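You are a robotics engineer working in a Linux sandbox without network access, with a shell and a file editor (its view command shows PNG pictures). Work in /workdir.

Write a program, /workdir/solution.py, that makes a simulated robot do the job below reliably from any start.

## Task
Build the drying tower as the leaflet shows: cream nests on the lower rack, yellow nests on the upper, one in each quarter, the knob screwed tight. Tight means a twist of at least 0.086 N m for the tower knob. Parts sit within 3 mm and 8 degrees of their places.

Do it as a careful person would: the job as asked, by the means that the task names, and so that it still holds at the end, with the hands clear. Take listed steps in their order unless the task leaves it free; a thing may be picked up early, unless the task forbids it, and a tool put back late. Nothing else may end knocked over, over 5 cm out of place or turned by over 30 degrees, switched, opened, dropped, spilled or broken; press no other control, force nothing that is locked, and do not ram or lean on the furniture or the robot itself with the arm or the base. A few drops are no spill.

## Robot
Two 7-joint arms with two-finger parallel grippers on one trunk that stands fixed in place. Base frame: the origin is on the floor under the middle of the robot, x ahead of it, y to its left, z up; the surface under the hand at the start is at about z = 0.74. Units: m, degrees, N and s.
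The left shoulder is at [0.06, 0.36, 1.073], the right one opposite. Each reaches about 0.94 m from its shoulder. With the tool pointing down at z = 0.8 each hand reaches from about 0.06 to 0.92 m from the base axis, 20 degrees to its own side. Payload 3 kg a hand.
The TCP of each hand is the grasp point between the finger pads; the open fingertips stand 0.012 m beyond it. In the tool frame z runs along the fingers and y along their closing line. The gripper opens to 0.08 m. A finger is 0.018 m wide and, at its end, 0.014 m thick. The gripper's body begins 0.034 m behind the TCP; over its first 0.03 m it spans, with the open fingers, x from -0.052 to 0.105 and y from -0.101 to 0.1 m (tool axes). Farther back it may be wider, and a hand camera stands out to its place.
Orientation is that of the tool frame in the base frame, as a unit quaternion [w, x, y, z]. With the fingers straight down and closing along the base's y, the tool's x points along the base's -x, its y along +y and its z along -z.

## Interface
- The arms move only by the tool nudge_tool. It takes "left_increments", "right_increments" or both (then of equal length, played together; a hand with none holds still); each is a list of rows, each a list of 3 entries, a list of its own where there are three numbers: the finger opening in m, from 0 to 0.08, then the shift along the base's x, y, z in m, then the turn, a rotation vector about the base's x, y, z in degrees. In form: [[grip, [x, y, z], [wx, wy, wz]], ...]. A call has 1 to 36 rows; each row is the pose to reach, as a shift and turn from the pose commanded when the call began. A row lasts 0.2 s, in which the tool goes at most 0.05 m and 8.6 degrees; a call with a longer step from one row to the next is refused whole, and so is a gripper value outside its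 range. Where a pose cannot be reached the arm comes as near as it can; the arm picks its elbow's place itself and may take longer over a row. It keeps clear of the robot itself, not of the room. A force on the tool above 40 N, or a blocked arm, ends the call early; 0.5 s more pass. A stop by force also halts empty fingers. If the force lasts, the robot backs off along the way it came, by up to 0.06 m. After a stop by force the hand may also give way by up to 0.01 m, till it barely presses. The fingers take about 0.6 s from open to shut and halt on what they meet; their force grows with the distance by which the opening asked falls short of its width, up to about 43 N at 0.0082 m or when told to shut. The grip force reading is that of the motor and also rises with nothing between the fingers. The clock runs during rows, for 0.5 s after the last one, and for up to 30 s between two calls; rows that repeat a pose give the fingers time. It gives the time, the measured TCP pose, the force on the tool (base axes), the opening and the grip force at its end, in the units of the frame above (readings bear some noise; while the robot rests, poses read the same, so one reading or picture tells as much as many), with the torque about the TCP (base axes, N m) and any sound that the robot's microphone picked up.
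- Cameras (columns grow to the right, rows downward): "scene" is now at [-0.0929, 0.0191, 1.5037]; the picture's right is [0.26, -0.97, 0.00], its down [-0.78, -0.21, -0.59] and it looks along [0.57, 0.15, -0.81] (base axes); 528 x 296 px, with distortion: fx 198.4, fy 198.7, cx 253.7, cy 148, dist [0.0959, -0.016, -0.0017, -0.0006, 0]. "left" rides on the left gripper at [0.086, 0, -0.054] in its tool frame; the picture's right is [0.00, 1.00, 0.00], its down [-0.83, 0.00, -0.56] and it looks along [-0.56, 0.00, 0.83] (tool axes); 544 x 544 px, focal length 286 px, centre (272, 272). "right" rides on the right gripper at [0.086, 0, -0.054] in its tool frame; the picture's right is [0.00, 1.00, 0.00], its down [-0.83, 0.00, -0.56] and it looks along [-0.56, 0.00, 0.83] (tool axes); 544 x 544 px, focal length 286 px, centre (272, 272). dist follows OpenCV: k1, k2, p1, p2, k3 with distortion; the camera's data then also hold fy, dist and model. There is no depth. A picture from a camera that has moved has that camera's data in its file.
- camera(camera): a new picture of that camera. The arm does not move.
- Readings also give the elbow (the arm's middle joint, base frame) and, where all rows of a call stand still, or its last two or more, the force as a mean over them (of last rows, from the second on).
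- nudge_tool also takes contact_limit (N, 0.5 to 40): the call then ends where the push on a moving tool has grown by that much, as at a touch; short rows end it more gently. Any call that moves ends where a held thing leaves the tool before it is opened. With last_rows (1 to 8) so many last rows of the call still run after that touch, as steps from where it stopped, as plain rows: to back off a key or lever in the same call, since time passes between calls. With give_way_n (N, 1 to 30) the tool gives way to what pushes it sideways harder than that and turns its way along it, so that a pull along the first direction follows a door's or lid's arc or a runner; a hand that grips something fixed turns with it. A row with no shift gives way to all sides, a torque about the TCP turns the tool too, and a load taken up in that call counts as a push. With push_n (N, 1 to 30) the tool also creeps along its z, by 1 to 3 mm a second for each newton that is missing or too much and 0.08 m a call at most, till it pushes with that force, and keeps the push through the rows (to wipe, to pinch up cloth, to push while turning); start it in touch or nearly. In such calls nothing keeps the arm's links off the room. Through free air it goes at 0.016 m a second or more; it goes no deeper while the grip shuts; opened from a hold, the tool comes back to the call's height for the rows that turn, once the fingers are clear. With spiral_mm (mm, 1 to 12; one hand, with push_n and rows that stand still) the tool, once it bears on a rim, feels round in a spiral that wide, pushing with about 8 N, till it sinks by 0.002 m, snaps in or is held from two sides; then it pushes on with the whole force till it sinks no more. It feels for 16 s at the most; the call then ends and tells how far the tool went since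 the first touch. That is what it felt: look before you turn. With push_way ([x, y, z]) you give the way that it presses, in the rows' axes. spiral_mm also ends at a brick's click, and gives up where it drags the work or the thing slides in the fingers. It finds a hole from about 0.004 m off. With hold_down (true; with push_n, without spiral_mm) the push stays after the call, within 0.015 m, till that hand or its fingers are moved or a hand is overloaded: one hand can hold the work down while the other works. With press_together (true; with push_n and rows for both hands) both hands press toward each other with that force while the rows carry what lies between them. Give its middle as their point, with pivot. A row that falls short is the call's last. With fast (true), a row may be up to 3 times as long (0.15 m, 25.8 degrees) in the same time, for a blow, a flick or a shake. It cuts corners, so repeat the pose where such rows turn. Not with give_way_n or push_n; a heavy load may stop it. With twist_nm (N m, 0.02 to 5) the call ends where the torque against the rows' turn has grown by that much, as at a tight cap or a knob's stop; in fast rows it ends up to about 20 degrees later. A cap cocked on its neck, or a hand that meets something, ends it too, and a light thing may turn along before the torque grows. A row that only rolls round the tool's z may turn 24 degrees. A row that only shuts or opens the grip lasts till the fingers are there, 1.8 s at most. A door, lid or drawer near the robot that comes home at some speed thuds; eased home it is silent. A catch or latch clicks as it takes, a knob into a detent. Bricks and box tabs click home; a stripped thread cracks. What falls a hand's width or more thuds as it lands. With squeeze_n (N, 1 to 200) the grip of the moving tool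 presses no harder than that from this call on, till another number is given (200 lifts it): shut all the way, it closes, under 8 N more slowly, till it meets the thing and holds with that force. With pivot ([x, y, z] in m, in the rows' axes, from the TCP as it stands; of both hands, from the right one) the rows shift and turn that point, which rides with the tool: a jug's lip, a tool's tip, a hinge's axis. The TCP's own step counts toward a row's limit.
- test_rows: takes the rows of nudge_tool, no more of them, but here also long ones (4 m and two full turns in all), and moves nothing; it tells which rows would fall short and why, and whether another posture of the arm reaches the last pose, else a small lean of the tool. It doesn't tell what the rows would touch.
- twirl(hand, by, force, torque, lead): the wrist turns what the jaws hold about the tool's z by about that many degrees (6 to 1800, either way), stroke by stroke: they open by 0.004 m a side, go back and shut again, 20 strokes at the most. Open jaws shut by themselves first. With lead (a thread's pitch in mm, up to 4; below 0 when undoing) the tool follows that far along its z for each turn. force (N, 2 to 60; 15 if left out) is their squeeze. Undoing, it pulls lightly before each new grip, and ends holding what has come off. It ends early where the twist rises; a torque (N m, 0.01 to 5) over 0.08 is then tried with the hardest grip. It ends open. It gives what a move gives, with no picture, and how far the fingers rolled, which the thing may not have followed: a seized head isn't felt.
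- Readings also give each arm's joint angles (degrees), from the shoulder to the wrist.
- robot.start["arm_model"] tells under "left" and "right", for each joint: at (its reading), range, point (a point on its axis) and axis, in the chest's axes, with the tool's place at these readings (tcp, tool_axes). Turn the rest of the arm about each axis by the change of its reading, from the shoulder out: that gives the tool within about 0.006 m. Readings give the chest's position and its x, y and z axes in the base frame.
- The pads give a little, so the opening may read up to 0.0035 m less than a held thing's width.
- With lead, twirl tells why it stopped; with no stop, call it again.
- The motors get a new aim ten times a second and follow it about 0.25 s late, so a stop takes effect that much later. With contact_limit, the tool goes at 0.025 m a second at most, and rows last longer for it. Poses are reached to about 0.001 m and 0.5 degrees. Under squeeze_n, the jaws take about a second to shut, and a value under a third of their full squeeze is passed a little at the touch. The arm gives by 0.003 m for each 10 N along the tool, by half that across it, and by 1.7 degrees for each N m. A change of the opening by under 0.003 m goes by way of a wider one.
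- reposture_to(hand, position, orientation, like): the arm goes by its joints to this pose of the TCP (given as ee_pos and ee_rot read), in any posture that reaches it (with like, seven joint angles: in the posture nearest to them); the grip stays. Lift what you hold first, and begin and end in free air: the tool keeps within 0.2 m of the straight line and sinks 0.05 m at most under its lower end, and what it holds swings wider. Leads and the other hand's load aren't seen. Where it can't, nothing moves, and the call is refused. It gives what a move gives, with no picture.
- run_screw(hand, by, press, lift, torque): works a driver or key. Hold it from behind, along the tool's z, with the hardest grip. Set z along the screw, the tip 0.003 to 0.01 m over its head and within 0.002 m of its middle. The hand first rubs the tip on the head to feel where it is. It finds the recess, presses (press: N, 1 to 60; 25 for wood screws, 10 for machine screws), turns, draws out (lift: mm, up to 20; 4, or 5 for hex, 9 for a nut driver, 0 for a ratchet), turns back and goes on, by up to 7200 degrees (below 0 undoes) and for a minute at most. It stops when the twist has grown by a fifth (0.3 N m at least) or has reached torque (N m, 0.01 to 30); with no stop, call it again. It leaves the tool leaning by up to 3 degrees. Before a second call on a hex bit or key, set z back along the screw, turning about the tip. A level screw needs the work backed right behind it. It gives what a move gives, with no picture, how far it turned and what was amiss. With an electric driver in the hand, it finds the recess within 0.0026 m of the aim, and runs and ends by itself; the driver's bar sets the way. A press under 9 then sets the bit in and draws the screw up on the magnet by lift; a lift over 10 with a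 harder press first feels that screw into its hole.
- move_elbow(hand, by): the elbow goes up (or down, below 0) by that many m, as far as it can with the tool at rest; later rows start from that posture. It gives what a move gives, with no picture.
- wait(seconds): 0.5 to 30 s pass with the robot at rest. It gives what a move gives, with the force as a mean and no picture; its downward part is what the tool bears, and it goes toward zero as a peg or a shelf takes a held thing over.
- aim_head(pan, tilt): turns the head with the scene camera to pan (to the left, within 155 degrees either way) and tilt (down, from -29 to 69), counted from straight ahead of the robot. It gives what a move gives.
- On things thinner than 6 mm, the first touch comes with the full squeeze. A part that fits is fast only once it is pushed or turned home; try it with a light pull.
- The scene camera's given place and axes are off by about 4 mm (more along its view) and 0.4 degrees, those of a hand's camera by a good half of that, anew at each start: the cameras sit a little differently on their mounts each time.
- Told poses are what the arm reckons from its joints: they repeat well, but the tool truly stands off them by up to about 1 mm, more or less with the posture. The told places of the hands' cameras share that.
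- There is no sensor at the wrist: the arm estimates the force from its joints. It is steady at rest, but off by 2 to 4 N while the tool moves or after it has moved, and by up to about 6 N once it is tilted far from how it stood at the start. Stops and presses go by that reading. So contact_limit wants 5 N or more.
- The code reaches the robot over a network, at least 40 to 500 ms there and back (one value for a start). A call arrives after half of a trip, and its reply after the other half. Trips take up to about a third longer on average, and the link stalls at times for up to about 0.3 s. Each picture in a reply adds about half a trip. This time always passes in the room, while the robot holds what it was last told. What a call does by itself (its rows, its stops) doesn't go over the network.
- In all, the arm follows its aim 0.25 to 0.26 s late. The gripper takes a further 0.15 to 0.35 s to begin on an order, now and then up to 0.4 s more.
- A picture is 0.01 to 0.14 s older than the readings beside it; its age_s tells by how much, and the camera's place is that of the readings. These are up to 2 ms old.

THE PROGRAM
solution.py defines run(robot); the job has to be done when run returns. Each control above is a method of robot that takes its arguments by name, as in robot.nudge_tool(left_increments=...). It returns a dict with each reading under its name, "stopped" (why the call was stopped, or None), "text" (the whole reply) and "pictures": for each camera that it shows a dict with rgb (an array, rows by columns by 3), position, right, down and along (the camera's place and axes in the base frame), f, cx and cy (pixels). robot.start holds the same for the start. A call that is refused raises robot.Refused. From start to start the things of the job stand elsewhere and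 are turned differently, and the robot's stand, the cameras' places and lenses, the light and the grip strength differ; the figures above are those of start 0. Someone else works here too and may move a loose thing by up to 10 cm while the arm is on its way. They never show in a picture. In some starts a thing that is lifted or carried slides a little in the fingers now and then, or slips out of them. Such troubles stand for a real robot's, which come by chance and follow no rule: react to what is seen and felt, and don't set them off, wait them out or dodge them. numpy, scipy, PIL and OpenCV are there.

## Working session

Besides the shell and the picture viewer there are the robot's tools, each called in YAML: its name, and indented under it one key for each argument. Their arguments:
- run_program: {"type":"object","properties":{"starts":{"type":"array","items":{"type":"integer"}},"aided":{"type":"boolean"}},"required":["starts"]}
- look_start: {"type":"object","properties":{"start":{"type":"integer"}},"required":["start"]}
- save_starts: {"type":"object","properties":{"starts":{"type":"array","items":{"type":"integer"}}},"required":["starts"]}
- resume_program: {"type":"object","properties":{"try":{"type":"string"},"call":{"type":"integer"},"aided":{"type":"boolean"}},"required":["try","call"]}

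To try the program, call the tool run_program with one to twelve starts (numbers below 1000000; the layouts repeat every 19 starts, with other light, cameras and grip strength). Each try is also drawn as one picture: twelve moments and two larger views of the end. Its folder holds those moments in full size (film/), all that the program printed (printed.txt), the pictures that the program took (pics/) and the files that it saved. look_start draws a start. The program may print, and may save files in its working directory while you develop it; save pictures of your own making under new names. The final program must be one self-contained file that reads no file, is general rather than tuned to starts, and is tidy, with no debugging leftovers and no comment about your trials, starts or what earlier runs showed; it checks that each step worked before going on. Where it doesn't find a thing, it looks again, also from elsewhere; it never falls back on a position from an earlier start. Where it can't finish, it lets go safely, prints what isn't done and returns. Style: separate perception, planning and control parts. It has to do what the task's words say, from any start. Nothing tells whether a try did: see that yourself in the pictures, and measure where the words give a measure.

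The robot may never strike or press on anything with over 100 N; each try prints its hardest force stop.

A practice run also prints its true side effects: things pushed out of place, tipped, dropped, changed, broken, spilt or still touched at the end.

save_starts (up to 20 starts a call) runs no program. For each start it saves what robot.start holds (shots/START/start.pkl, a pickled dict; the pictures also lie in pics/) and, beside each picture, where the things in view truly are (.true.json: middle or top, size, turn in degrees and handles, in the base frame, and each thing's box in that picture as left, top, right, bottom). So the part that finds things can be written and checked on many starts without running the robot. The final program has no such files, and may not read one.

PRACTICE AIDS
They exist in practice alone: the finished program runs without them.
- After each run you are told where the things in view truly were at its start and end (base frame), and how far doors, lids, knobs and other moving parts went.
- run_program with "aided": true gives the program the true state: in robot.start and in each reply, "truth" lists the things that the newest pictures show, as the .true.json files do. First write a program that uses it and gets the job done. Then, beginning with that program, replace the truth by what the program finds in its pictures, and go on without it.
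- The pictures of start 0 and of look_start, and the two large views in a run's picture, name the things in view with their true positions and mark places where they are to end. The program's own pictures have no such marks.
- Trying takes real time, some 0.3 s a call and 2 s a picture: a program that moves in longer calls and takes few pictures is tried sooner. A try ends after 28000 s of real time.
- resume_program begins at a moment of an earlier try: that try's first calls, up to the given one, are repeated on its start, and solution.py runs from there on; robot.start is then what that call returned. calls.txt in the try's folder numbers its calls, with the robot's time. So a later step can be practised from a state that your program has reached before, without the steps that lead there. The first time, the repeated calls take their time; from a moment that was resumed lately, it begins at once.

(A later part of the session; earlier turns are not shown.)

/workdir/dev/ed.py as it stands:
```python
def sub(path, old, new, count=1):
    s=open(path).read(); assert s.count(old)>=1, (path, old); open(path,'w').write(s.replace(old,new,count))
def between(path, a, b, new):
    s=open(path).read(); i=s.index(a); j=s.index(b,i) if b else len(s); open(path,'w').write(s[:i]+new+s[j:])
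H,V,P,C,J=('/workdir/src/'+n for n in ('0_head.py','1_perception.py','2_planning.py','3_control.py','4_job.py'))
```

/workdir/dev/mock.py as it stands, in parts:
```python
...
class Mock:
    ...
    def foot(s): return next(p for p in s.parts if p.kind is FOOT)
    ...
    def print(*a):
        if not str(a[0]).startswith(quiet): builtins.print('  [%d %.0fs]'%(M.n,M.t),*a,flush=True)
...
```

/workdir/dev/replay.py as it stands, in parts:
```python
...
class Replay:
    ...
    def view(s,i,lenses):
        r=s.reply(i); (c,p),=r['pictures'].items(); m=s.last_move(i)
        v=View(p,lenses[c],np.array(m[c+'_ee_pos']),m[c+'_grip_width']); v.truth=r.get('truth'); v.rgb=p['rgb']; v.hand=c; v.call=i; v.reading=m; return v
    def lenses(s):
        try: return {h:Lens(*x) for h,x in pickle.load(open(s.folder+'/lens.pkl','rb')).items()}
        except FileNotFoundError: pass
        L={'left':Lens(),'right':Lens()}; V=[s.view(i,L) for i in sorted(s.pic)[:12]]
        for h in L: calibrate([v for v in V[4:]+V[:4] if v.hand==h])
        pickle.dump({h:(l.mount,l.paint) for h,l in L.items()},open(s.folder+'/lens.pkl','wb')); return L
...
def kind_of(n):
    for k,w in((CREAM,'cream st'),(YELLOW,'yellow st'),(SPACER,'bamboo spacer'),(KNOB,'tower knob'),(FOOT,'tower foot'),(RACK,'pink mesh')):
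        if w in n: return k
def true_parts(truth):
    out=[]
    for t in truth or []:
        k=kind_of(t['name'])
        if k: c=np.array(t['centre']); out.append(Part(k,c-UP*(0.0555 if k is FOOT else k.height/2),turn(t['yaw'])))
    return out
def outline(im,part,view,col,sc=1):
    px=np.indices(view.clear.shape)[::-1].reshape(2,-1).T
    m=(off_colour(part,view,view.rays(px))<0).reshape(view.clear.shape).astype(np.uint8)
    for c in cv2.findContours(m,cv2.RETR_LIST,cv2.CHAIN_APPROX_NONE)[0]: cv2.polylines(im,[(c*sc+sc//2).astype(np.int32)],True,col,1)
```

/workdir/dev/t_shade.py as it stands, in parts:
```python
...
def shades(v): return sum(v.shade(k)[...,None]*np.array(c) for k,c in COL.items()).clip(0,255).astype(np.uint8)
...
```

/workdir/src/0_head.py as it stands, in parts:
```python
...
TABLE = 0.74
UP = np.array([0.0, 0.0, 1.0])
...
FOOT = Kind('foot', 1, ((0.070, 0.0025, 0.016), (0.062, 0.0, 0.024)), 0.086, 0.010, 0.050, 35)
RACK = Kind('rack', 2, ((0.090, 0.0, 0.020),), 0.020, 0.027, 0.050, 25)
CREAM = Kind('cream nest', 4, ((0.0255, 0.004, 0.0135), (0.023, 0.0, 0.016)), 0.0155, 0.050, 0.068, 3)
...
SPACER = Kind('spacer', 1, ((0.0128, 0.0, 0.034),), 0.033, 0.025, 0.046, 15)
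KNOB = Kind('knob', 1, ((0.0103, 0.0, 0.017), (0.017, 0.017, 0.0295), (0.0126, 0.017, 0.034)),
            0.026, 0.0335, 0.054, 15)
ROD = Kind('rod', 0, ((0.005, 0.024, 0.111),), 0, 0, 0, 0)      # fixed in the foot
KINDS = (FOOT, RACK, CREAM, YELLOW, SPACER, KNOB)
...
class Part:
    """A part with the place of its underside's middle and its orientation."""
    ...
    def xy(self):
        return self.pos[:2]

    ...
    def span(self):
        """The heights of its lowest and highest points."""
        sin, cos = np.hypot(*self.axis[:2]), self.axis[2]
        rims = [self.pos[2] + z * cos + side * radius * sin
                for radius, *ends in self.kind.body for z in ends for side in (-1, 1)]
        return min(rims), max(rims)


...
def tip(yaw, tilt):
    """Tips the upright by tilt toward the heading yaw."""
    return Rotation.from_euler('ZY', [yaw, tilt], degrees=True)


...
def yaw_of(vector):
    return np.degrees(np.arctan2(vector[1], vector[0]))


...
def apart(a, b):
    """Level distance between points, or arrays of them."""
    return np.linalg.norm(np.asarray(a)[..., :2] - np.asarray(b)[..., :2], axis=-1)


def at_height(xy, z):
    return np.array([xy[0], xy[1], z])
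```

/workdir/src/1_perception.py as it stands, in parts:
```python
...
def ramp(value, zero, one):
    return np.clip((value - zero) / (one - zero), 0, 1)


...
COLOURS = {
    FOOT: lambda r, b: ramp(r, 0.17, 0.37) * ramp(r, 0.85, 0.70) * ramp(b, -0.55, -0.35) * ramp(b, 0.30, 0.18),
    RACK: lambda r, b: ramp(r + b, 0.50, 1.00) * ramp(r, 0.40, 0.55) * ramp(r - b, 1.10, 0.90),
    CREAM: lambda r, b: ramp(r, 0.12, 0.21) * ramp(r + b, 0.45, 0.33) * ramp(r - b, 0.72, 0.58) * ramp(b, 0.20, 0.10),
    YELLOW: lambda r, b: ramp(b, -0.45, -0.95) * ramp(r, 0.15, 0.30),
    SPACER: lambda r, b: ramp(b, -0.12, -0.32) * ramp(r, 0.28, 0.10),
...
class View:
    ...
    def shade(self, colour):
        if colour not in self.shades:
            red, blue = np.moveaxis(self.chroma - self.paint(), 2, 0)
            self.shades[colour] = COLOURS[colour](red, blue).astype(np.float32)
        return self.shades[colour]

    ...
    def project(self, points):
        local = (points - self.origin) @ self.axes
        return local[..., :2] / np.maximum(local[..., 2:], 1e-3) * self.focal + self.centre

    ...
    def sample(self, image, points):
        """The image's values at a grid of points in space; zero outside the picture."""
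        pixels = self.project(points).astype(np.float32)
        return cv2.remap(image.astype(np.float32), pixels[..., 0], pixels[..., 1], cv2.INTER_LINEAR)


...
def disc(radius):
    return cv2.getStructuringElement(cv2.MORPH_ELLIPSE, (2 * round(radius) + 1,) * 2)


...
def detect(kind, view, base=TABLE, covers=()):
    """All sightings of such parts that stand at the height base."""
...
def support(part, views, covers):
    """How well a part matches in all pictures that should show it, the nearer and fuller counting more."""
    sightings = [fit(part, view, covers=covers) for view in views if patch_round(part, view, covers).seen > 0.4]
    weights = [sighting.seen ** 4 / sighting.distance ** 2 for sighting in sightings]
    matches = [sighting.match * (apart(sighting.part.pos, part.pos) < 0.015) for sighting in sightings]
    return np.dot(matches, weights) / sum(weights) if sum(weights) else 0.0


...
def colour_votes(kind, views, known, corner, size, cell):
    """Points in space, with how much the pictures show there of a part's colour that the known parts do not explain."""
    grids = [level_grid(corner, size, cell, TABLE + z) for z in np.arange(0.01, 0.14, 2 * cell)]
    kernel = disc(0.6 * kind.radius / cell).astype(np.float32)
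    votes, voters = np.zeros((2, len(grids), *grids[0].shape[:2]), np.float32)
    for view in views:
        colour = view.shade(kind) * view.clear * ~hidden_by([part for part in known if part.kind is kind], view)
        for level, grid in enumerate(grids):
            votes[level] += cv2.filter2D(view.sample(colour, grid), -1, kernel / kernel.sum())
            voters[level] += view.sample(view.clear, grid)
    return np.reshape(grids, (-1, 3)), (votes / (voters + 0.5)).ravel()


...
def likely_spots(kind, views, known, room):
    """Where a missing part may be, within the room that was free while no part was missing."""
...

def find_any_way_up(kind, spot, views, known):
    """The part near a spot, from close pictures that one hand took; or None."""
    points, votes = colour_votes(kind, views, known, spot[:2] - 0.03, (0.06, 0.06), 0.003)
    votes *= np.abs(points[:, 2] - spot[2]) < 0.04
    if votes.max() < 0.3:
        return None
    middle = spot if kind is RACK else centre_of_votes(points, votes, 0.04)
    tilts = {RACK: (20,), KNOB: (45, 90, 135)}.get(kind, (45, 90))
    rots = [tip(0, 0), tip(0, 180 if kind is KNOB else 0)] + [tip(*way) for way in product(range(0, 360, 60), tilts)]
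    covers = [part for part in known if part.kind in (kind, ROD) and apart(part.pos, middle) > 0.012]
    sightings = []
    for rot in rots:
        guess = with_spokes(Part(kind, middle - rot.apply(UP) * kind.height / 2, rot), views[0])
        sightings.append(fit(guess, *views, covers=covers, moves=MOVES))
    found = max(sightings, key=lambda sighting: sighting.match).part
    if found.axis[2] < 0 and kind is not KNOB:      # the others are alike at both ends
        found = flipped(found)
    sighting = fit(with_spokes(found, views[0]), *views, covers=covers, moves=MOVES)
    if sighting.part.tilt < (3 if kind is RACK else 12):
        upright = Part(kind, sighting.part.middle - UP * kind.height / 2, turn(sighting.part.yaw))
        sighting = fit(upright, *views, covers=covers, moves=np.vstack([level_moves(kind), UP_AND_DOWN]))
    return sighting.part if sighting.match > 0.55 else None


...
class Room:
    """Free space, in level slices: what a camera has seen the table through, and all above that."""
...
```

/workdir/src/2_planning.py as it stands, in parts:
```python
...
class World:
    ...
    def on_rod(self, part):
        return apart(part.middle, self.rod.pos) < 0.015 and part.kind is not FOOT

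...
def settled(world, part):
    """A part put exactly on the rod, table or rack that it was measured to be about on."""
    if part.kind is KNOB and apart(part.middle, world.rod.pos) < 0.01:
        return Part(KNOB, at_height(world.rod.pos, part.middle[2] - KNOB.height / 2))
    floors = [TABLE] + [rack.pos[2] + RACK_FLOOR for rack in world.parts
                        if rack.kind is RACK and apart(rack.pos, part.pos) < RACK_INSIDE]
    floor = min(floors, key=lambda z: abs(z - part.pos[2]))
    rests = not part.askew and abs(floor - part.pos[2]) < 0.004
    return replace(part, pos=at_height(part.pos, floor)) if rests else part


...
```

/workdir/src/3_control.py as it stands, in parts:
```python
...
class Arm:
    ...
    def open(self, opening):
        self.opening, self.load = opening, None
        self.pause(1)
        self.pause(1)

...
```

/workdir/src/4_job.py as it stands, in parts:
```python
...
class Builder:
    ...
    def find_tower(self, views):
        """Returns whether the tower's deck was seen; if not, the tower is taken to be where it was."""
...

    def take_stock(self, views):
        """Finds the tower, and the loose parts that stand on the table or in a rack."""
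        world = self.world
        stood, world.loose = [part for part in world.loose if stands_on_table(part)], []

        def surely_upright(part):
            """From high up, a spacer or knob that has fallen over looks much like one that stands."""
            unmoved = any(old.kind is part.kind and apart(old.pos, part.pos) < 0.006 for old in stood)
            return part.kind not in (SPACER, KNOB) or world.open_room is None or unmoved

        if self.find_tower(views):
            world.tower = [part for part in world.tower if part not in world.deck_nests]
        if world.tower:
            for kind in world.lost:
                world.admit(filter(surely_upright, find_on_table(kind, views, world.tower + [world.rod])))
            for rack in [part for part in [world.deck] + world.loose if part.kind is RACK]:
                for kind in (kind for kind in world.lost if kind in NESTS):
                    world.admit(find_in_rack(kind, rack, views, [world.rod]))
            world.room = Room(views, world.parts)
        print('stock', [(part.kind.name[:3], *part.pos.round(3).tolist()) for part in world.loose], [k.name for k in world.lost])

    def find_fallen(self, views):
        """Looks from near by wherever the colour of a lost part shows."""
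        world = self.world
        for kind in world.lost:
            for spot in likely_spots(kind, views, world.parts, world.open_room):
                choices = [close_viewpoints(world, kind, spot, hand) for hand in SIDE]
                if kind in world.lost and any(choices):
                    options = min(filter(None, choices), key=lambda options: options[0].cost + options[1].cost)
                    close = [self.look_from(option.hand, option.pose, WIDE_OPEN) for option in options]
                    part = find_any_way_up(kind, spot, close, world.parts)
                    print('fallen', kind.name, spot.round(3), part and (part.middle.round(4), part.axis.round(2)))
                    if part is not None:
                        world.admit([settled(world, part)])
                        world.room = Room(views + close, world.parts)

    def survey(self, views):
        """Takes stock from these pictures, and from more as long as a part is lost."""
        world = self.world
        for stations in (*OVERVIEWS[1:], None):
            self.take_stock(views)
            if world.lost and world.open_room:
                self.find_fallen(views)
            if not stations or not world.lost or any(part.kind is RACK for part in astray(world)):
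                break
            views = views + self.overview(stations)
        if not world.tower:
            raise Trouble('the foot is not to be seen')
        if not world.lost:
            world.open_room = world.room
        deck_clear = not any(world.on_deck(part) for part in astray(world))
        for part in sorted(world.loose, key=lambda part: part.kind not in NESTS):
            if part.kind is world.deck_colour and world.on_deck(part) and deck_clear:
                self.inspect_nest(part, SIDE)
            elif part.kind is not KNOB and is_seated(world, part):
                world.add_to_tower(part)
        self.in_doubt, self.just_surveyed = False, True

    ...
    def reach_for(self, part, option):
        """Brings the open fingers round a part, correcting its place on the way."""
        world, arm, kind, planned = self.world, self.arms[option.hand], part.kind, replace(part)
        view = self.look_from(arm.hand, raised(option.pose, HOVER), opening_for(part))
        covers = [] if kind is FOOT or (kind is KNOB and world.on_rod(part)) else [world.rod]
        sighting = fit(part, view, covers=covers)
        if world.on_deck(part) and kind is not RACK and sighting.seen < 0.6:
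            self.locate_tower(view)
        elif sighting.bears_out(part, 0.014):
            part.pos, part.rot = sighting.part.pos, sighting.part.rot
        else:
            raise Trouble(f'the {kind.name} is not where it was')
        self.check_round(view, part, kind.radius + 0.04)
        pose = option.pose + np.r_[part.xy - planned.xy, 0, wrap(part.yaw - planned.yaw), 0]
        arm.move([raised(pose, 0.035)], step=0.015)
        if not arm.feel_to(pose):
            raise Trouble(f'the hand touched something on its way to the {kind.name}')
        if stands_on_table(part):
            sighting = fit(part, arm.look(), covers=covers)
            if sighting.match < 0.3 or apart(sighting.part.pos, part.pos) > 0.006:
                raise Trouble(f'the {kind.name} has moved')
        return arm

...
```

View /tmp/a.png

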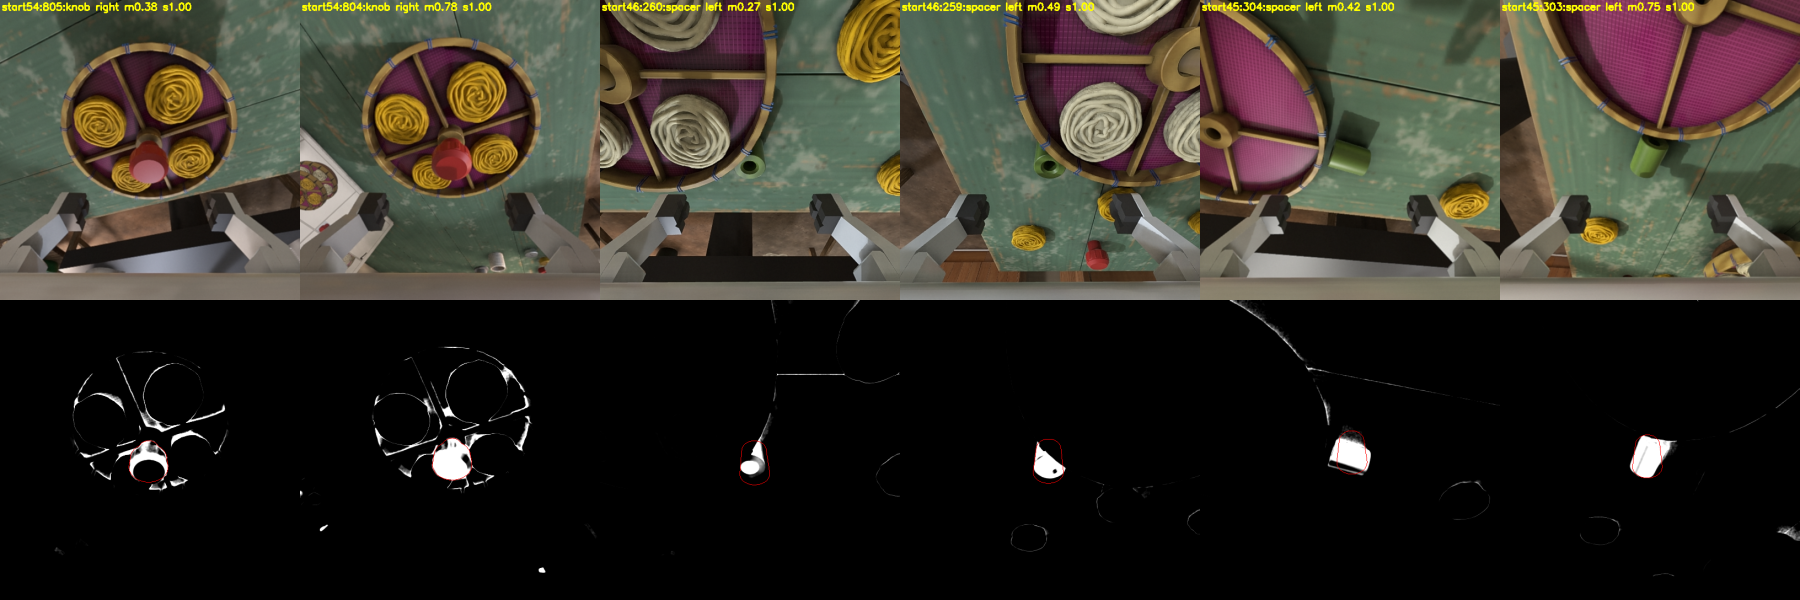

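View /tmp/b.png

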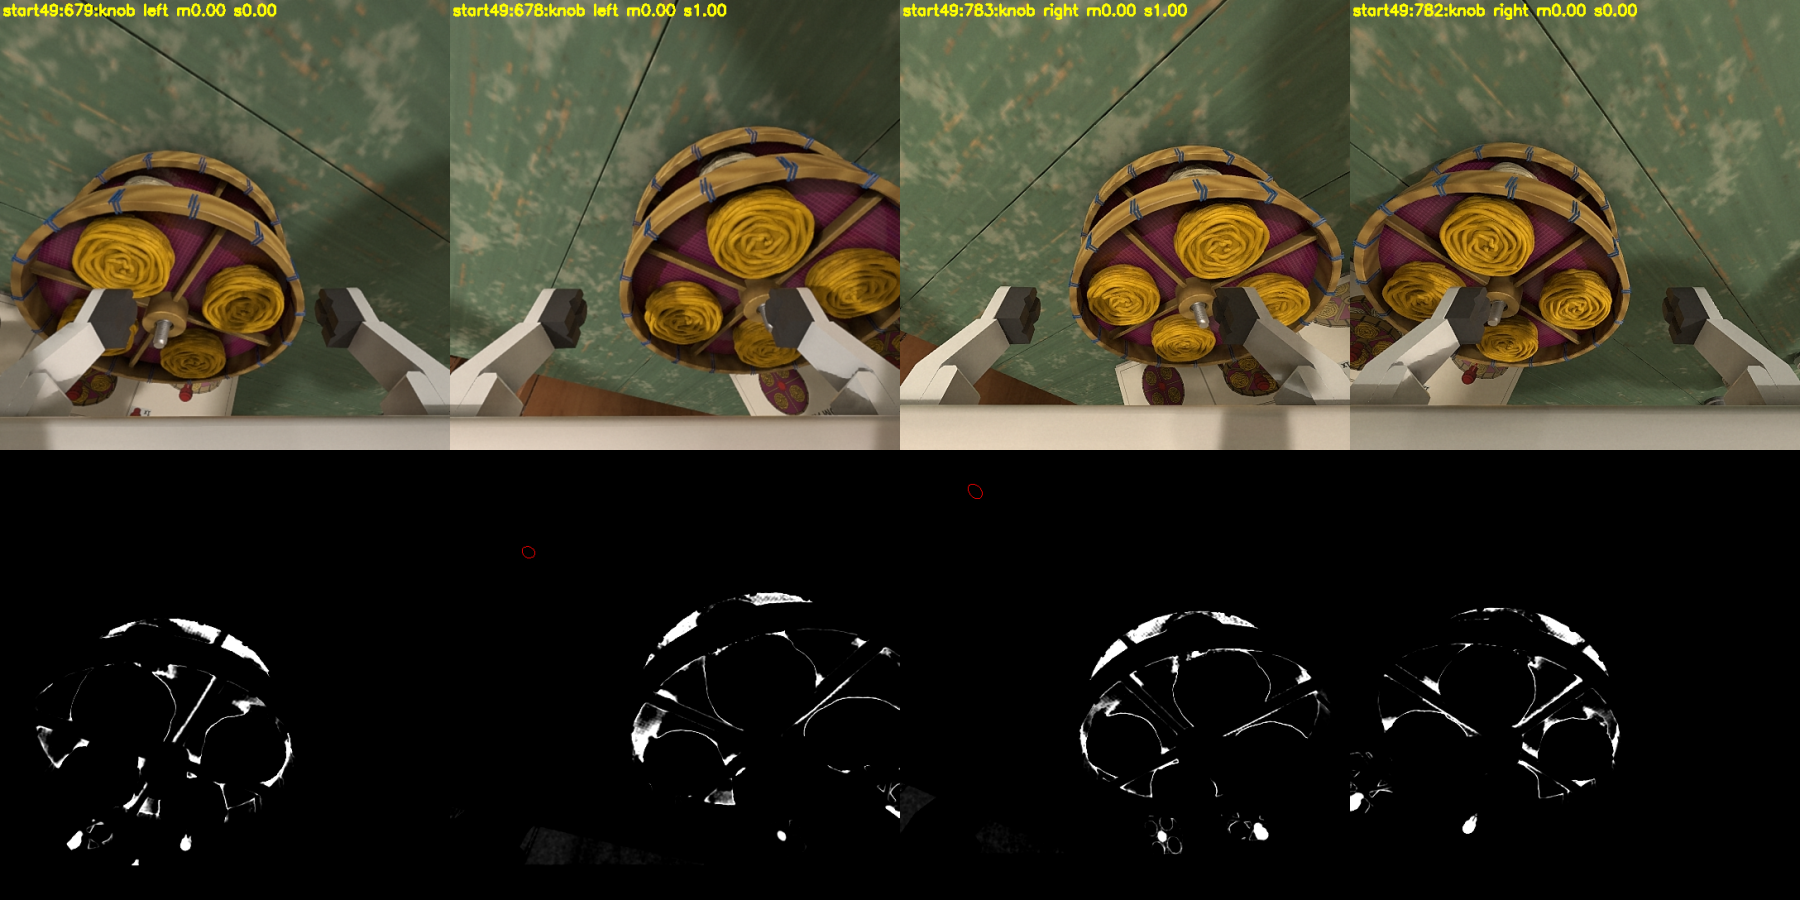

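```bash
cd /workdir && export OMP_NUM_THREADS=1 OPENBLAS_NUM_THREADS=1; python3 - <<'EOF'
exec(open('dev/ed.py').read())
sub(V,'''    covers = [part for part in known if part.kind in (kind, ROD) and apart(part.pos, middle) > 0.012]
''','''    covers = [part for part in known if part.kind in (kind, ROD) and apart(part.pos, middle) > 0.012]
    covers += racks_over(middle, known) if kind is not RACK else []
''')
sub(V,'''def find_any_way_up(''','''def racks_over(point, parts):
    return [part for part in parts if part.kind is RACK and part.pos[2] > point[2] - 0.005]


def find_any_way_up(''')
sub(P,'''    floors = [TABLE] +''','''    if part.kind is SPACER and 60 < part.tilt < 120 and part.span[0] < TABLE + 0.003:
        rot = tip(yaw_of(part.axis), 90)
        return Part(SPACER, at_height(part.middle, TABLE + SPACER.radius) - rot.apply(UP) * SPACER.height / 2, rot)
    floors = [TABLE] +''')
sub(J,'''        covers = [] if kind is FOOT or (kind is KNOB and world.on_rod(part)) else [world.rod]
''','''        covers = [] if kind is FOOT or (kind is KNOB and world.on_rod(part)) else [world.rod]
        covers += racks_over(part.middle, world.tower) if not world.on_rod(part) else []
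''')
sub(J,'''    def take_stock(self, views):
        """Finds the tower, and the loose parts that stand on the table or in a rack."""
''','''    def take_stock(self, views):
        """Finds the tower, and the loose parts that stand on the table or in a rack. Returns whether the deck shows."""
''')
sub(J,'''        if self.find_tower(views):
            world.tower''','''        deck_shows = self.find_tower(views)
        if deck_shows:
            world.tower''')
sub(J,'''[k.name for k in world.lost])

    def find_fallen(self, views):
        """Looks from near by wherever the colour of a lost part shows."""
        world = self.world
        for kind in world.lost:
            for spot in likely_spots(kind, views, world.parts, world.open_room):''','''[k.name for k in world.lost])
        return deck_shows

    def find_fallen(self, views, deck_shows):
        """Looks from near by wherever the colour of a lost part shows. A deck that does not may be under a rack."""
        world = self.world

        def known():
            return [part for part in world.parts if deck_shows or part is not world.deck]

        for kind in world.lost:
            for spot in likely_spots(kind, views, known(), world.open_room):''')
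sub(J,"find_any_way_up(kind, spot, close, world.parts)","find_any_way_up(kind, spot, close, known())")
sub(J,'''            self.take_stock(views)
            if world.lost and world.open_room:
                self.find_fallen(views)''','''            deck_shows = self.take_stock(views)
            if world.lost and world.open_room:
                self.find_fallen(views, deck_shows)''')
EOF
python3 dev/t_fall.py runs/018_start46 runs/018_start41 | cut -c5-170
cat > /tmp/r42.py <<'EOF'
import sys,re
exec(open('dev/replay.py').read())
for st in (42,43):
    f=f'runs/018_start{st}'; R=Replay(f); L=R.lenses(); log=open(f+'/log.txt').read()
    c=int(re.search(r"\[(\d+) \d+s\] INJECTED DROP rack",log)[1]); cams=[j for j in sorted(R.pic) if j>c][:4]; V=[R.view(j,L) for j in cams]
    T=true_parts({(t['name'],*np.round(t['centre'],2)):t for v in V for t in v.truth}.values()); foot=[t for t in T if t.kind is FOOT][0]
    known=[t for t in T if t.kind is not RACK]+[Part(ROD,foot.pos)]
    V0=[R.view(j,L) for j in sorted(R.pic)[:12]]; room=Room(V0,true_parts({(t['name'],*np.round(t['centre'],2)):t for v in V0 for t in v.truth}.values()))
    print(st,foot.pos,[(t.pos,t.yaw) for t in T if t.kind is RACK],likely_spots(RACK,V,known,room))
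EOF
python3 /tmp/r42.py
```

```text
start46 207 spacer [ 0.482 -0.154  0.766] | true ([0.485, -0.152, 0.757], 0) | was ( | now [-0.3 -1.3 -0.5] 0
start46 260 spacer [ 0.56  -0.077  0.76 ] | true ([0.561, -0.076, 0.757], 0) | was N | now [0.8 5.5 4.8] 80
start46 264 spacer [ 0.508 -0.091  0.834] | true None | was N | now None None
start46 292 spacer [ 0.559 -0.078  0.768] | true ([0.561, -0.076, 0.757], 0) | was N | now [0.6 5.  4.6] 82
start46 315 spacer [ 0.559 -0.078  0.766] | true ([0.561, -0.076, 0.757], 0) | was ( | now [ 0.  -0.5  0.2] 0
start46 558 knob [ 0.634 -0.278  0.763] | true ([0.634, -0.276, 0.757], 0) | was ( | now [ 0.4 -0.9 -0.5] 0
start41 303 spacer [ 0.549 -0.039  0.803] | true ([0.55, -0.04, 0.801], 0) | was ( | now [-0.  -0.3 -0.5] 0
start41 380 rack [0.513 0.123 0.778] | true ([0.524, 0.128, 0.778], 19) | was ( | now [-1.3 -0.7  0.5] 19
start41 388 knob [0.431 0.618 0.774] | true None | was N | now None None
start41 393 knob [0.407 0.562 0.836] | true None | was N | now None None
start41 432 knob [0.503 0.148 0.76 ] | true ([0.501, 0.148, 0.757], 0) | was ( | now [-0.5 -0.  -0.1] 0
start41 600 knob [0.505 0.148 0.759] | true ([0.5, 0.149, 0.757], 0) | was ( | now [-0.6 -0.7 -0.3] 0
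42 [0.63   0.078  0.7405] [(array([0.63 , 0.078, 0.818]), np.float64(-89.99999999999999)), (array([0.63 , 0.078, 0.764]), np.float64(-89.99999999999999))] [array([0.57875, 0.0875 , 0.87   ]), array([0.7034, 0.0762, 0.7564])]
43 [0.659  0.04   0.7405] [(array([0.659, 0.04 , 0.764]), np.float64(89.99999999999999)), (array([0.659, 0.039, 0.818]), np.float64(-89.00000000000001))] [array([0.584, 0.083, 0.87 ]), array([0.70777027, 0.04932432, 0.77      ]), array([ 0.61916667, -0.0409375 ,  0.858125  ])]
```

```bash
cd /workdir && export OMP_NUM_THREADS=1 OPENBLAS_NUM_THREADS=1; python3 - <<'EOF'
exec(open('dev/ed.py').read())
sub(V,'''    covers += racks_over(middle, known) if kind is not RACK else []
''','')
sub(V,'''def racks_over(point, parts):
    return [part for part in parts if part.kind is RACK and part.pos[2] > point[2] - 0.005]


''','')
sub(J,'''        covers += racks_over(part.middle, world.tower) if not world.on_rod(part) else []
''','')
sub(V,'''    kernel = disc(0.6 * kind.radius / cell).astype(np.float32)
''','''    kernel = disc(0.6 * kind.radius / cell).astype(np.float32)
    kernel /= kernel.sum()
''')
sub(V,'''            votes[level] += cv2.filter2D(view.sample(colour, grid), -1, kernel / kernel.sum())
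            voters[level] += view.sample(view.clear, grid)
''','''            votes[level] += cv2.filter2D(view.sample(colour, grid), -1, kernel)
            voters[level] += cv2.filter2D(view.sample(view.clear, grid), -1, kernel)
''')
EOF
cat > dev/t_spots.py <<'EOF'
import sys,re
exec(open('dev/replay.py').read())
np.set_printoptions(legacy='1.25',suppress=True,linewidth=200,precision=3)
KN={k.name:k for k in KINDS}
def things(V): return list({(t['name'],*np.round(t['centre'],2)):t for v in V for t in v.truth}.values())
for f in sys.argv[1:]:
    R=Replay(f); L=R.lenses(); log=open(f+'/log.txt').read().splitlines()
    V0=[R.view(j,L) for j in sorted(R.pic)[:12]]; room=Room(V0,true_parts(things(V0)))
    for i,l in enumerate(log):
        m=re.match(r"\[(\d+) \d+s\] INJECTED DROP ([a-z ]+) \[",l)
        if not m: continue
        kind=KN[m[2]]; nxt=next(x for x in log[i:] if 'stock' in x)
        if kind.name not in nxt.split('] [')[-1]: continue
        c=int(nxt[1:].split()[0]); V=[R.view(j,L) for j in [j for j in sorted(R.pic) if j<=c][-4:]]; T=things(V)
        stock=np.array([x[1:] for x in eval(nxt.split('stock ')[1].rsplit(' [',1)[0])] or [[0,0,0]])
        foot=[t for t in T if 'foot' in t['name']]
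        cand=[t for t in T if kind_of(t['name']) is kind and apart(stock,t['centre']).min()>.01]
        t=max(cand,key=lambda t:t['centre'][2],default=None)
        known=true_parts([u for u in T if u is not t and not(kind is RACK and t and u in cand and apart(u['centre'],t['centre'])<.02)]); known+=[Part(ROD,at_height(p.pos,TABLE)) for p in known if p.kind is FOOT]
        print(f[-7:],c,kind.name,t and (t['centre'],t['tilt']),[(s-(t['centre'] if t else 0)).round(3).tolist() for s in likely_spots(kind,V,known,room)],flush=True)
EOF
(python3 dev/t_spots.py runs/018_start{38,39,41,45,46,48} > /tmp/f1.txt & python3 dev/t_spots.py runs/018_start{42,43,49,51,52,54} > /tmp/f2.txt; wait); cat /tmp/f1.txt /tmp/f2.txt | cut -c1-190
```

```text
start38 266 spacer ([0.574, 0.09, 0.801], 0) [[-0.002, -0.0, -0.005], [-0.056, 0.041, 0.062], [-0.057, -0.045, 0.061]]
start38 526 knob ([0.334, 0.094, 0.757], 0) [[-0.001, -0.001, 0.006], [-0.011, -0.058, 0.098], [-0.011, 0.052, 0.099]]
start39 224 spacer ([0.329, 0.024, 0.757], 0) [[-0.001, 0.001, 0.002], [-0.01, 0.081, 0.11], [-0.01, -0.047, 0.111]]
start39 502 knob ([0.435, -0.051, 0.757], 0) [[0.0, 0.001, 0.007], [-0.04, -0.024, 0.108], [-0.025, 0.064, 0.07]]
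start41 297 spacer ([0.55, -0.04, 0.801], 0) [[-0.001, 0.001, 0.003], [-0.049, -0.02, 0.06], [0.241, 0.646, 0.03]]
start41 373 rack ([0.524, 0.128, 0.778], 19) [[0.007, -0.0, -0.011]]
start41 594 knob ([0.5, 0.149, 0.757], 0) [[0.001, -0.001, 0.006], [-0.053, 0.038, 0.101], [-0.063, 0.481, 0.014]]
start45 79 rack ([0.64, 0.014, 0.768], 11) [[0.0, -0.003, 0.006]]
start45 298 spacer ([0.407, 0.111, 0.753], 90) [[0.001, -0.001, 0.005], [-0.032, -0.078, 0.117], [-0.029, 0.048, 0.101]]
start45 809 knob ([0.629, -0.08, 0.862], 0) [[0.006, 0.0, -0.007], [-0.241, 0.655, -0.09], [-0.214, 0.695, -0.112]]
start46 252 spacer ([0.561, -0.076, 0.757], 0) [[-0.001, -0.001, 0.004], [-0.055, -0.016, 0.08], [0.404, 0.769, -0.003]]
start46 554 knob ([0.634, -0.276, 0.757], 0) [[0.0, -0.002, 0.006], [-0.103, 0.905, 0.011], [-0.141, 0.855, 0.065]]
start48 121 rack ([0.59, 0.131, 0.774], 0) [[-0.001, -0.002, -0.001]]
start48 340 spacer ([0.421, 0.259, 0.753], 90) [[-0.002, 0.001, 0.011], [-0.046, 0.014, 0.117]]
start48 432 knob ([0.467, 0.243, 0.757], 0) [[0.002, -0.001, 0.001], [-0.046, 0.016, 0.106], [-0.027, -0.062, 0.053]]
start42 285 rack ([0.63, 0.078, 0.828], 0) [[0.009, 0.002, -0.019]]
start43 98 spacer ([0.645, 0.087, 0.753], 90) [[-0.001, 0.0, 0.001], [-0.02, -0.06, 0.101], [-0.018, 0.056, 0.098]]
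start43 407 rack ([0.659, 0.039, 0.828], 0) [[0.015, -0.001, -0.02]]
start49 205 spacer ([0.55, 0.062, 0.801], 0) [[-0.001, 0.002, -0.002], [-0.045, 0.041, 0.055], [-0.046, -0.033, 0.055]]
start49 461 knob ([0.079, -0.184, 0.062], 71) []
start51 57 rack ([0.475, 0.129, 0.767], 11) [[0.003, -0.005, 0.003]]
start51 267 spacer ([0.418, -0.115, 0.753], 90) [[0.0, 0.001, 0.009], [-0.043, -0.008, 0.114], [0.591, 0.228, 0.039]]
start51 500 knob ([0.51, 0.04, 0.862], 0) [[-0.001, -0.001, 0.002], [0.039, -0.053, -0.049]]
start52 358 spacer ([0.589, 0.123, 0.801], 0) [[-0.001, 0.001, -0.003], [-0.002, -0.058, 0.069], [-0.055, -0.048, 0.058]]
start52 552 knob ([0.173, 0.195, 0.017], 180) []
start54 58 rack ([0.595, 0.031, 0.806], 41) [[0.007, 0.009, -0.03]]
start54 801 knob ([0.618, -0.036, 0.862], 0) [[0.003, -0.001, -0.003], [-0.135, 0.661, -0.089], [-0.103, 0.697, -0.112]]
```

```bash
cd /workdir && export OMP_NUM_THREADS=1 OPENBLAS_NUM_THREADS=1; cat > dev/t_stock.py <<'EOF'
"""The first survey of recorded runs, redone with the current source; from all 12 pictures and from the first 4."""
import sys,time
exec(open('dev/replay.py').read())
_p=print
for f in sys.argv[1:]:
    R=Replay(f); L=R.lenses(); V=[R.view(j,L) for j in sorted(R.pic)[:12]]
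    T=true_parts({(t['name'],*np.round(t['centre'],2)):t for v in V for t in v.truth or []}.values()); out=[]
    for vs in (V,V[:4]):
        B=Builder(R); print=lambda *a:None; B.take_stock(vs); print=_p; w=B.world
        e=[min((apart(p.pos,t.pos) for t in T if t.kind is p.kind),default=9)*1000 for p in w.loose+w.tower]
        out.append('n%d rms %.1f max %.1f lost %s'%(len(e),np.sqrt(np.mean(np.square(e))),max(e),[k.name for k in w.lost]))
    false=[(k.name,g.part.xy.round(2).tolist(),round(float(g.match),2),round(float(g.on_table),2)) for k in (CREAM,) for v in V for g in detect(k,v) if min(apart(g.part.pos,t.pos) for t in T if t.kind is k)>.015 and g.on_table>.3]
    print(f[-11:],' | '.join(out),false,flush=True)
EOF
(python3 dev/t_stock.py runs/017_* runs/015_* runs/012_start1? > /tmp/f1.txt 2>&1 & python3 dev/t_stock.py runs/018_* runs/012_start? > /tmp/f2.txt 2>&1; wait); cat /tmp/f1.txt /tmp/f2.txt | cut -c1-250
```

```text
017_start19 n13 rms 0.9 max 2.2 lost [] | n13 rms 0.8 max 1.7 lost [] [('cream nest', [0.55, 0.58], 0.88, 0.97), ('cream nest', [0.55, 0.58], 0.81, 0.94)]
017_start20 n13 rms 0.8 max 1.5 lost [] | n13 rms 0.8 max 1.4 lost [] []
017_start22 n13 rms 1.0 max 1.7 lost [] | n13 rms 1.1 max 2.1 lost [] [('cream nest', [0.6, 0.48], 0.8, 0.82)]
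017_start24 n13 rms 0.6 max 1.1 lost [] | n13 rms 0.8 max 1.7 lost [] []
017_start25 n13 rms 1.0 max 1.6 lost [] | n13 rms 1.1 max 2.2 lost [] []
017_start26 n13 rms 1.0 max 2.0 lost [] | n13 rms 0.9 max 1.7 lost [] []
017_start29 n13 rms 1.0 max 1.8 lost [] | n13 rms 1.1 max 1.9 lost [] []
017_start30 n13 rms 0.9 max 1.5 lost [] | n13 rms 0.9 max 1.4 lost [] []
017_start31 n13 rms 1.2 max 1.7 lost [] | n13 rms 1.3 max 1.8 lost [] []
017_start34 n13 rms 1.2 max 2.1 lost [] | n13 rms 1.6 max 2.6 lost [] [('cream nest', [0.63, 0.77], 0.78, 0.99)]
017_start36 n13 rms 1.1 max 1.6 lost [] | n13 rms 1.3 max 2.1 lost [] []
017_start47 n13 rms 1.7 max 2.4 lost [] | n13 rms 1.8 max 2.4 lost [] [('cream nest', [0.53, 0.73], 0.77, 0.99)]
015_start21 n13 rms 1.0 max 1.5 lost [] | n13 rms 1.1 max 1.5 lost [] []
015_start28 n13 rms 0.9 max 1.4 lost [] | n13 rms 1.1 max 2.0 lost [] [('cream nest', [0.53, 0.72], 0.79, 0.99), ('cream nest', [0.55, 0.53], 0.81, 0.91)]
/015_start4 n13 rms 0.7 max 1.5 lost [] | n13 rms 0.7 max 1.1 lost [] []
012_start11 n13 rms 2.3 max 3.6 lost [] | n13 rms 2.5 max 3.6 lost [] []
012_start12 n13 rms 0.9 max 1.4 lost [] | n13 rms 1.0 max 1.6 lost [] []
012_start13 n13 rms 1.9 max 2.9 lost [] | n13 rms 218.8 max 788.8 lost [] [('cream nest', [0.53, 0.72], 0.82, 0.99)]
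012_start16 n13 rms 2.1 max 2.7 lost [] | n13 rms 2.3 max 3.2 lost [] []
012_start17 n13 rms 1.5 max 2.4 lost [] | n13 rms 1.4 max 1.8 lost [] []
012_start18 n13 rms 1.3 max 2.0 lost [] | n13 rms 1.5 max 2.0 lost [] [('cream nest', [0.55, 0.58], 0.91, 0.96), ('cream nest', [0.55, 0.58], 0.85, 0.94)]
018_start38 n13 rms 1.0 max 1.8 lost [] | n13 rms 1.0 max 1.9 lost [] [('cream nest', [0.55, 0.58], 0.91, 0.97), ('cream nest', [0.55, 0.58], 0.87, 0.94)]
018_start39 n13 rms 1.0 max 1.8 lost [] | n13 rms 1.0 max 1.8 lost [] []
018_start41 n13 rms 1.4 max 2.2 lost [] | n13 rms 1.3 max 2.0 lost [] []
018_start42 n13 rms 1.3 max 2.1 lost [] | n13 rms 1.2 max 2.1 lost [] [('cream nest', [0.8, 0.3], 0.75, 0.89)]
018_start43 n13 rms 1.2 max 1.9 lost [] | n13 rms 1.1 max 2.1 lost [] []
018_start45 n13 rms 2.2 max 3.0 lost [] | n13 rms 2.2 max 3.2 lost [] []
018_start46 n13 rms 1.5 max 2.0 lost [] | n13 rms 1.5 max 1.8 lost [] []
018_start48 n13 rms 1.5 max 2.4 lost [] | n13 rms 1.6 max 2.4 lost [] []
018_start49 n13 rms 1.0 max 1.6 lost [] | n13 rms 0.9 max 1.6 lost [] []
018_start51 n13 rms 1.3 max 2.2 lost [] | n13 rms 218.6 max 788.3 lost [] [('cream nest', [0.53, 0.72], 0.82, 0.98)]
018_start52 n13 rms 1.3 max 2.0 lost [] | n13 rms 1.3 max 2.4 lost [] []
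018_start54 n13 rms 1.4 max 1.9 lost [] | n13 rms 1.3 max 1.7 lost [] []
/012_start1 n13 rms 0.8 max 1.8 lost [] | n13 rms 0.7 max 1.2 lost [] []
/012_start2 n13 rms 1.5 max 3.1 lost [] | n13 rms 1.5 max 3.1 lost [] []
/012_start3 n13 rms 1.0 max 1.6 lost [] | n13 rms 1.0 max 1.6 lost [] [('cream nest', [0.6, 0.48], 0.78, 0.82)]
/012_start6 n13 rms 0.7 max 1.1 lost [] | n13 rms 0.7 max 1.1 lost [] []
/012_start7 n13 rms 1.6 max 2.4 lost [] | n13 rms 1.8 max 2.9 lost [] []
/012_start9 n13 rms 1.0 max 1.8 lost [] | n13 rms 1.0 max 1.5 lost [] [('cream nest', [0.53, 0.73], 0.82, 0.99), ('cream nest', [0.55, 0.53], 0.86, 0.94)]
```

```bash
cd /workdir && export OMP_NUM_THREADS=1 OPENBLAS_NUM_THREADS=1; cat > /tmp/fp.py <<'EOF'
import sys
exec(open('dev/replay.py').read())
new=COLOURS[CREAM]; old=lambda r, b: ramp(r, 0.12, 0.21) * ramp(r, 0.42, 0.30) * ramp(b, -0.26, -0.14) * ramp(b, 0.20, 0.10)
ims=[]
for f in sys.argv[1:]:
    R=Replay('runs/'+f); L=R.lenses(); V=[R.view(j,L) for j in sorted(R.pic)[:12]]
    TT={(t['name'],*np.round(t['centre'],2)):t for v in V for t in v.truth or []}.values(); T=true_parts(TT)
    for nm,rule in(('old',old),('new',new)):
        COLOURS[CREAM]=rule
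        for v in V: v.shades.clear()
        for v in V:
            for g in detect(CREAM,v):
                true=min(apart(g.part.pos,t.pos) for t in T if t.kind is CREAM)<.015
                if g.on_table>.3 and (not true):
                    o=min(TT,key=lambda t:apart(t['centre'],g.part.pos))
                    print(f,nm,v.call,g.part.xy.round(2),'m%.2f d%.2f'%(g.match,g.distance),'sup4 %.2f sup12 %.2f'%(support(g.part,V[:4],[]),support(g.part,V,[])),o['name'],o['size'])
                    if nm=='new':
                        u=v.project(g.part.middle).astype(int).clip(40,503); im=v.rgb[...,::-1].copy(); outline(im,g.part,v,(0,0,255)); sh=np.repeat((v.shade(CREAM)*255).astype(np.uint8)[...,None],3,2)
                        ims.append(cv2.resize(np.vstack([x[u[1]-40:u[1]+40,u[0]-40:u[0]+40] for x in (im,sh)]),None,fx=2.5,fy=2.5))
        print(f,nm,'true support',[round(float(support(t,V[:4],[])),2) for t in T if t.kind is CREAM])
cv2.imwrite('/tmp/a.png',np.hstack(ims[:9]))
EOF
python3 /tmp/fp.py 018_start51 018_start38 012_start9 018_start42 017_start22 017_start34
```

```text
018_start51 old true support [0.98, 0.98, 0.78, 0.99]
018_start51 new 3 [0.53 0.72] m0.82 d0.62 sup4 0.82 sup12 0.29 pipe barrel [0.052, 0.052, 0.104]
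018_start51 new true support [0.98, 0.98, 0.77, 0.99]
018_start38 old 5 [0.55 0.58] m0.74 d0.48 sup4 0.18 sup12 0.53 ribbed sleeve [0.046, 0.046, 0.038]
018_start38 old 30 [0.55 0.58] m0.91 d0.27 sup4 0.18 sup12 0.53 ribbed sleeve [0.046, 0.046, 0.038]
018_start38 old 34 [0.55 0.58] m0.87 d0.34 sup4 0.18 sup12 0.53 ribbed sleeve [0.046, 0.046, 0.038]
018_start38 old 34 [0.78 0.69] m0.72 d0.27 sup4 0.29 sup12 0.43 pipe barrel [0.052, 0.052, 0.104]
018_start38 old true support [0.95, 0.95, 0.97, 0.96]
018_start38 new 30 [0.55 0.58] m0.91 d0.27 sup4 0.38 sup12 0.63 ribbed sleeve [0.046, 0.046, 0.038]
018_start38 new 34 [0.55 0.58] m0.87 d0.34 sup4 0.16 sup12 0.58 ribbed sleeve [0.046, 0.046, 0.038]
018_start38 new true support [0.95, 0.95, 0.97, 0.96]
012_start9 old 30 [0.55 0.53] m0.86 d0.27 sup4 0.43 sup12 0.57 ribbed sleeve [0.046, 0.046, 0.038]
012_start9 old true support [0.96, 0.99, 0.99, 0.99]
012_start9 new 3 [0.53 0.73] m0.82 d0.62 sup4 0.83 sup12 0.83 pipe barrel [0.052, 0.052, 0.104]
012_start9 new 30 [0.55 0.53] m0.86 d0.27 sup4 0.38 sup12 0.58 ribbed sleeve [0.046, 0.046, 0.038]
012_start9 new true support [0.96, 0.99, 0.99, 0.99]
018_start42 old 5 [0.55 0.58] m0.76 d0.48 sup4 0.44 sup12 0.44 ribbed sleeve [0.046, 0.046, 0.038]
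018_start42 old 25 [0.8 0.3] m0.75 d0.52 sup4 0.21 sup12 0.24 pink mesh rack [0.18, 0.18, 0.02]
018_start42 old true support [0.96, 0.99, 0.98, 0.96]
018_start42 new 25 [0.8 0.3] m0.75 d0.52 sup4 0.23 sup12 0.26 pink mesh rack [0.18, 0.18, 0.02]
018_start42 new true support [0.96, 0.99, 0.98, 0.95]
017_start22 old 24 [0.6  0.48] m0.80 d0.51 sup4 0.51 sup12 0.52 ribbed sleeve [0.046, 0.046, 0.038]
017_start22 old true support [1.0, 0.97, 0.98, 0.99]
017_start22 new 24 [0.6  0.48] m0.80 d0.51 sup4 0.55 sup12 0.55 ribbed sleeve [0.046, 0.046, 0.038]
017_start22 new true support [1.0, 0.97, 0.98, 0.99]
017_start34 old true support [0.99, 0.95, 1.0, 0.9]
017_start34 new 3 [0.63 0.77] m0.78 d0.70 sup4 0.78 sup12 0.78 brass noodle die [0.038, 0.038, 0.015]
017_start34 new true support [0.99, 0.95, 1.0, 0.89]
```

View /tmp/a.png

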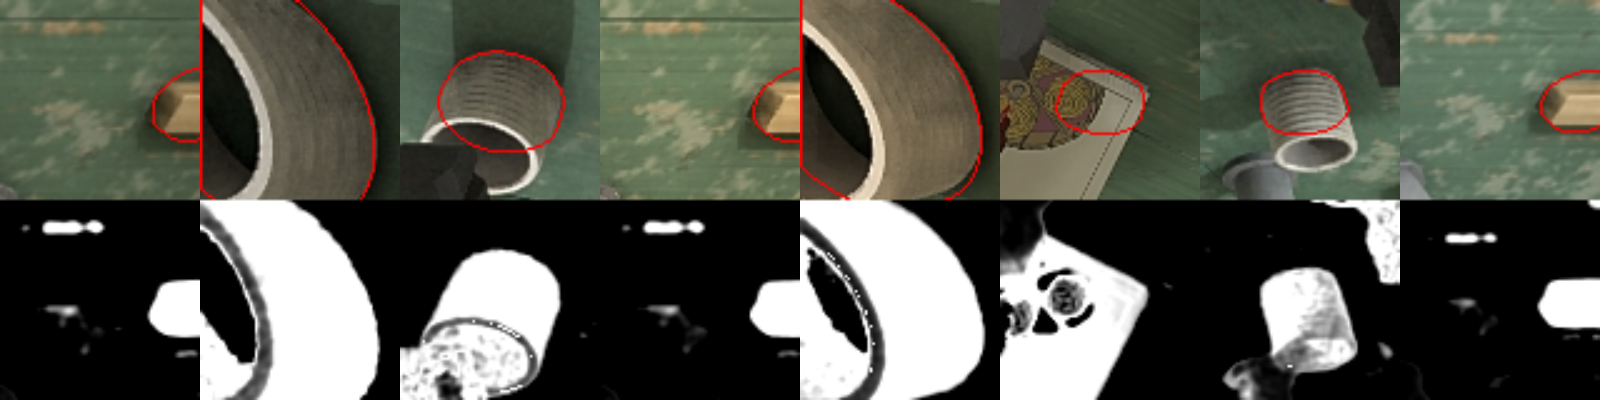

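```bash
cd /workdir && export OMP_NUM_THREADS=1 OPENBLAS_NUM_THREADS=1; python3 - <<'EOF'
exec(open('dev/ed.py').read())
sub(V,'''    """How well a part matches in all pictures that should show it, the nearer and fuller counting more."""
''','''    """How well a part matches in all pictures that should show it. A far or partial view counts for little."""
''')
sub(V,"    return np.dot(matches, weights) / sum(weights) if sum(weights) else 0.0\n","    return np.dot(matches, weights) / (sum(weights) + 0.3)\n")
EOF
cat > dev/t_sup.py <<'EOF'
"""Support of true and false candidates in every survey's first four pictures."""
import sys,re
exec(open('dev/replay.py').read())
for f in sys.argv[1:]:
    R=Replay(f); L=R.lenses(); cs=[int(m[1]) for m in re.finditer(r'\[(\d+) \d+s\] stock',open(f+'/log.txt').read())]
    sets=[sorted(R.pic)[:12],sorted(R.pic)[:4]]+[[j for j in sorted(R.pic) if j<=c][-4:] for c in cs[1:3]]
    lo={}; hi={}
    for js in sets:
        V=[R.view(j,L) for j in js]
        if len(js)==4 and not all(v.tcp[2]>1.05 for v in V): continue
        T=true_parts({(t['name'],*np.round(t['centre'],2)):t for v in V for t in v.truth or []}.values())
        foot=[t for t in T if t.kind is FOOT][0]; tower=[t for t in T if apart(t.pos,foot.pos)<.07]+[Part(ROD,foot.pos)]
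        for k in KINDS[1:]:
            S=[s for v in V for s in detect(k,v,covers=tower) if s.on_table>.3]; P=[]
            for s in sorted(S,key=quality,reverse=True):
                if all(apart(s.part.pos,p.pos)>.018 for p in P): P.append(s.part)
            for p in P:
                true=any(t.kind is k and apart(t.pos,p.pos)<.012 and t.pos[2]<.745 for t in T); u=round(float(support(p,V,tower)),2)
                if true: lo[k.name[:3]]=min(lo.get(k.name[:3],(9,)),(u,js[-1]))
                elif u>.45: hi[k.name[:3]]=max(hi.get(k.name[:3],(0,)),(u,js[-1],p.xy.round(2).tolist()))
    print(f[-11:],'true<.85',{k:v for k,v in lo.items() if v[0]<.85},'false>.45',hi,flush=True)
EOF
(python3 dev/t_sup.py runs/017_* runs/015_*  runs/012_start1? > /tmp/f1.txt 2>&1 & python3 dev/t_sup.py runs/018_* runs/012_start9 > /tmp/f2.txt 2>&1; wait); cat /tmp/f1.txt /tmp/f2.txt | cut -c1-250
```

```text
017_start19 true<.85 {} false>.45 {}
017_start20 true<.85 {'cre': (0.79, 168), 'spa': (0.84, 33)} false>.45 {}
017_start22 true<.85 {} false>.45 {'cre': (0.53, 32, [0.6, 0.48])}
017_start24 true<.85 {} false>.45 {}
017_start25 true<.85 {} false>.45 {}
017_start26 true<.85 {'cre': (0.84, 138)} false>.45 {}
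017_start29 true<.85 {} false>.45 {}
017_start30 true<.85 {} false>.45 {}
017_start31 true<.85 {} false>.45 {}
017_start34 true<.85 {} false>.45 {'cre': (0.53, 33, [0.63, 0.77])}
017_start36 true<.85 {} false>.45 {}
017_start47 true<.85 {} false>.45 {'cre': (0.46, 10, [0.53, 0.73])}
015_start21 true<.85 {'cre': (0.81, 32)} false>.45 {}
015_start28 true<.85 {} false>.45 {'cre': (0.6, 33, [0.55, 0.53])}
/015_start4 true<.85 {'kno': (0.84, 33)} false>.45 {}
012_start11 true<.85 {'cre': (0.83, 10)} false>.45 {}
012_start12 true<.85 {'cre': (0.82, 10)} false>.45 {}
012_start13 true<.85 {'cre': (0.72, 114)} false>.45 {}
012_start16 true<.85 {} false>.45 {}
012_start17 true<.85 {} false>.45 {}
012_start18 true<.85 {'spa': (0.83, 34)} false>.45 {'cre': (0.56, 34, [0.55, 0.58])}
018_start38 true<.85 {'rac': (0.83, 34)} false>.45 {'cre': (0.62, 34, [0.55, 0.58])}
018_start39 true<.85 {} false>.45 {}
018_start41 true<.85 {} false>.45 {}
018_start42 true<.85 {} false>.45 {}
018_start43 true<.85 {'spa': (0.6, 98)} false>.45 {}
018_start45 true<.85 {} false>.45 {'rac': (0.51, 79, [0.64, 0.02])}
018_start46 true<.85 {'cre': (0.78, 10)} false>.45 {}
018_start48 true<.85 {} false>.45 {}
018_start49 true<.85 {} false>.45 {}
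018_start51 true<.85 {'cre': (0.72, 57)} false>.45 {}
018_start52 true<.85 {} false>.45 {}
018_start54 true<.85 {'cre': (0.84, 58)} false>.45 {}
/012_start9 true<.85 {} false>.45 {'cre': (0.58, 34, [0.55, 0.53])}
```

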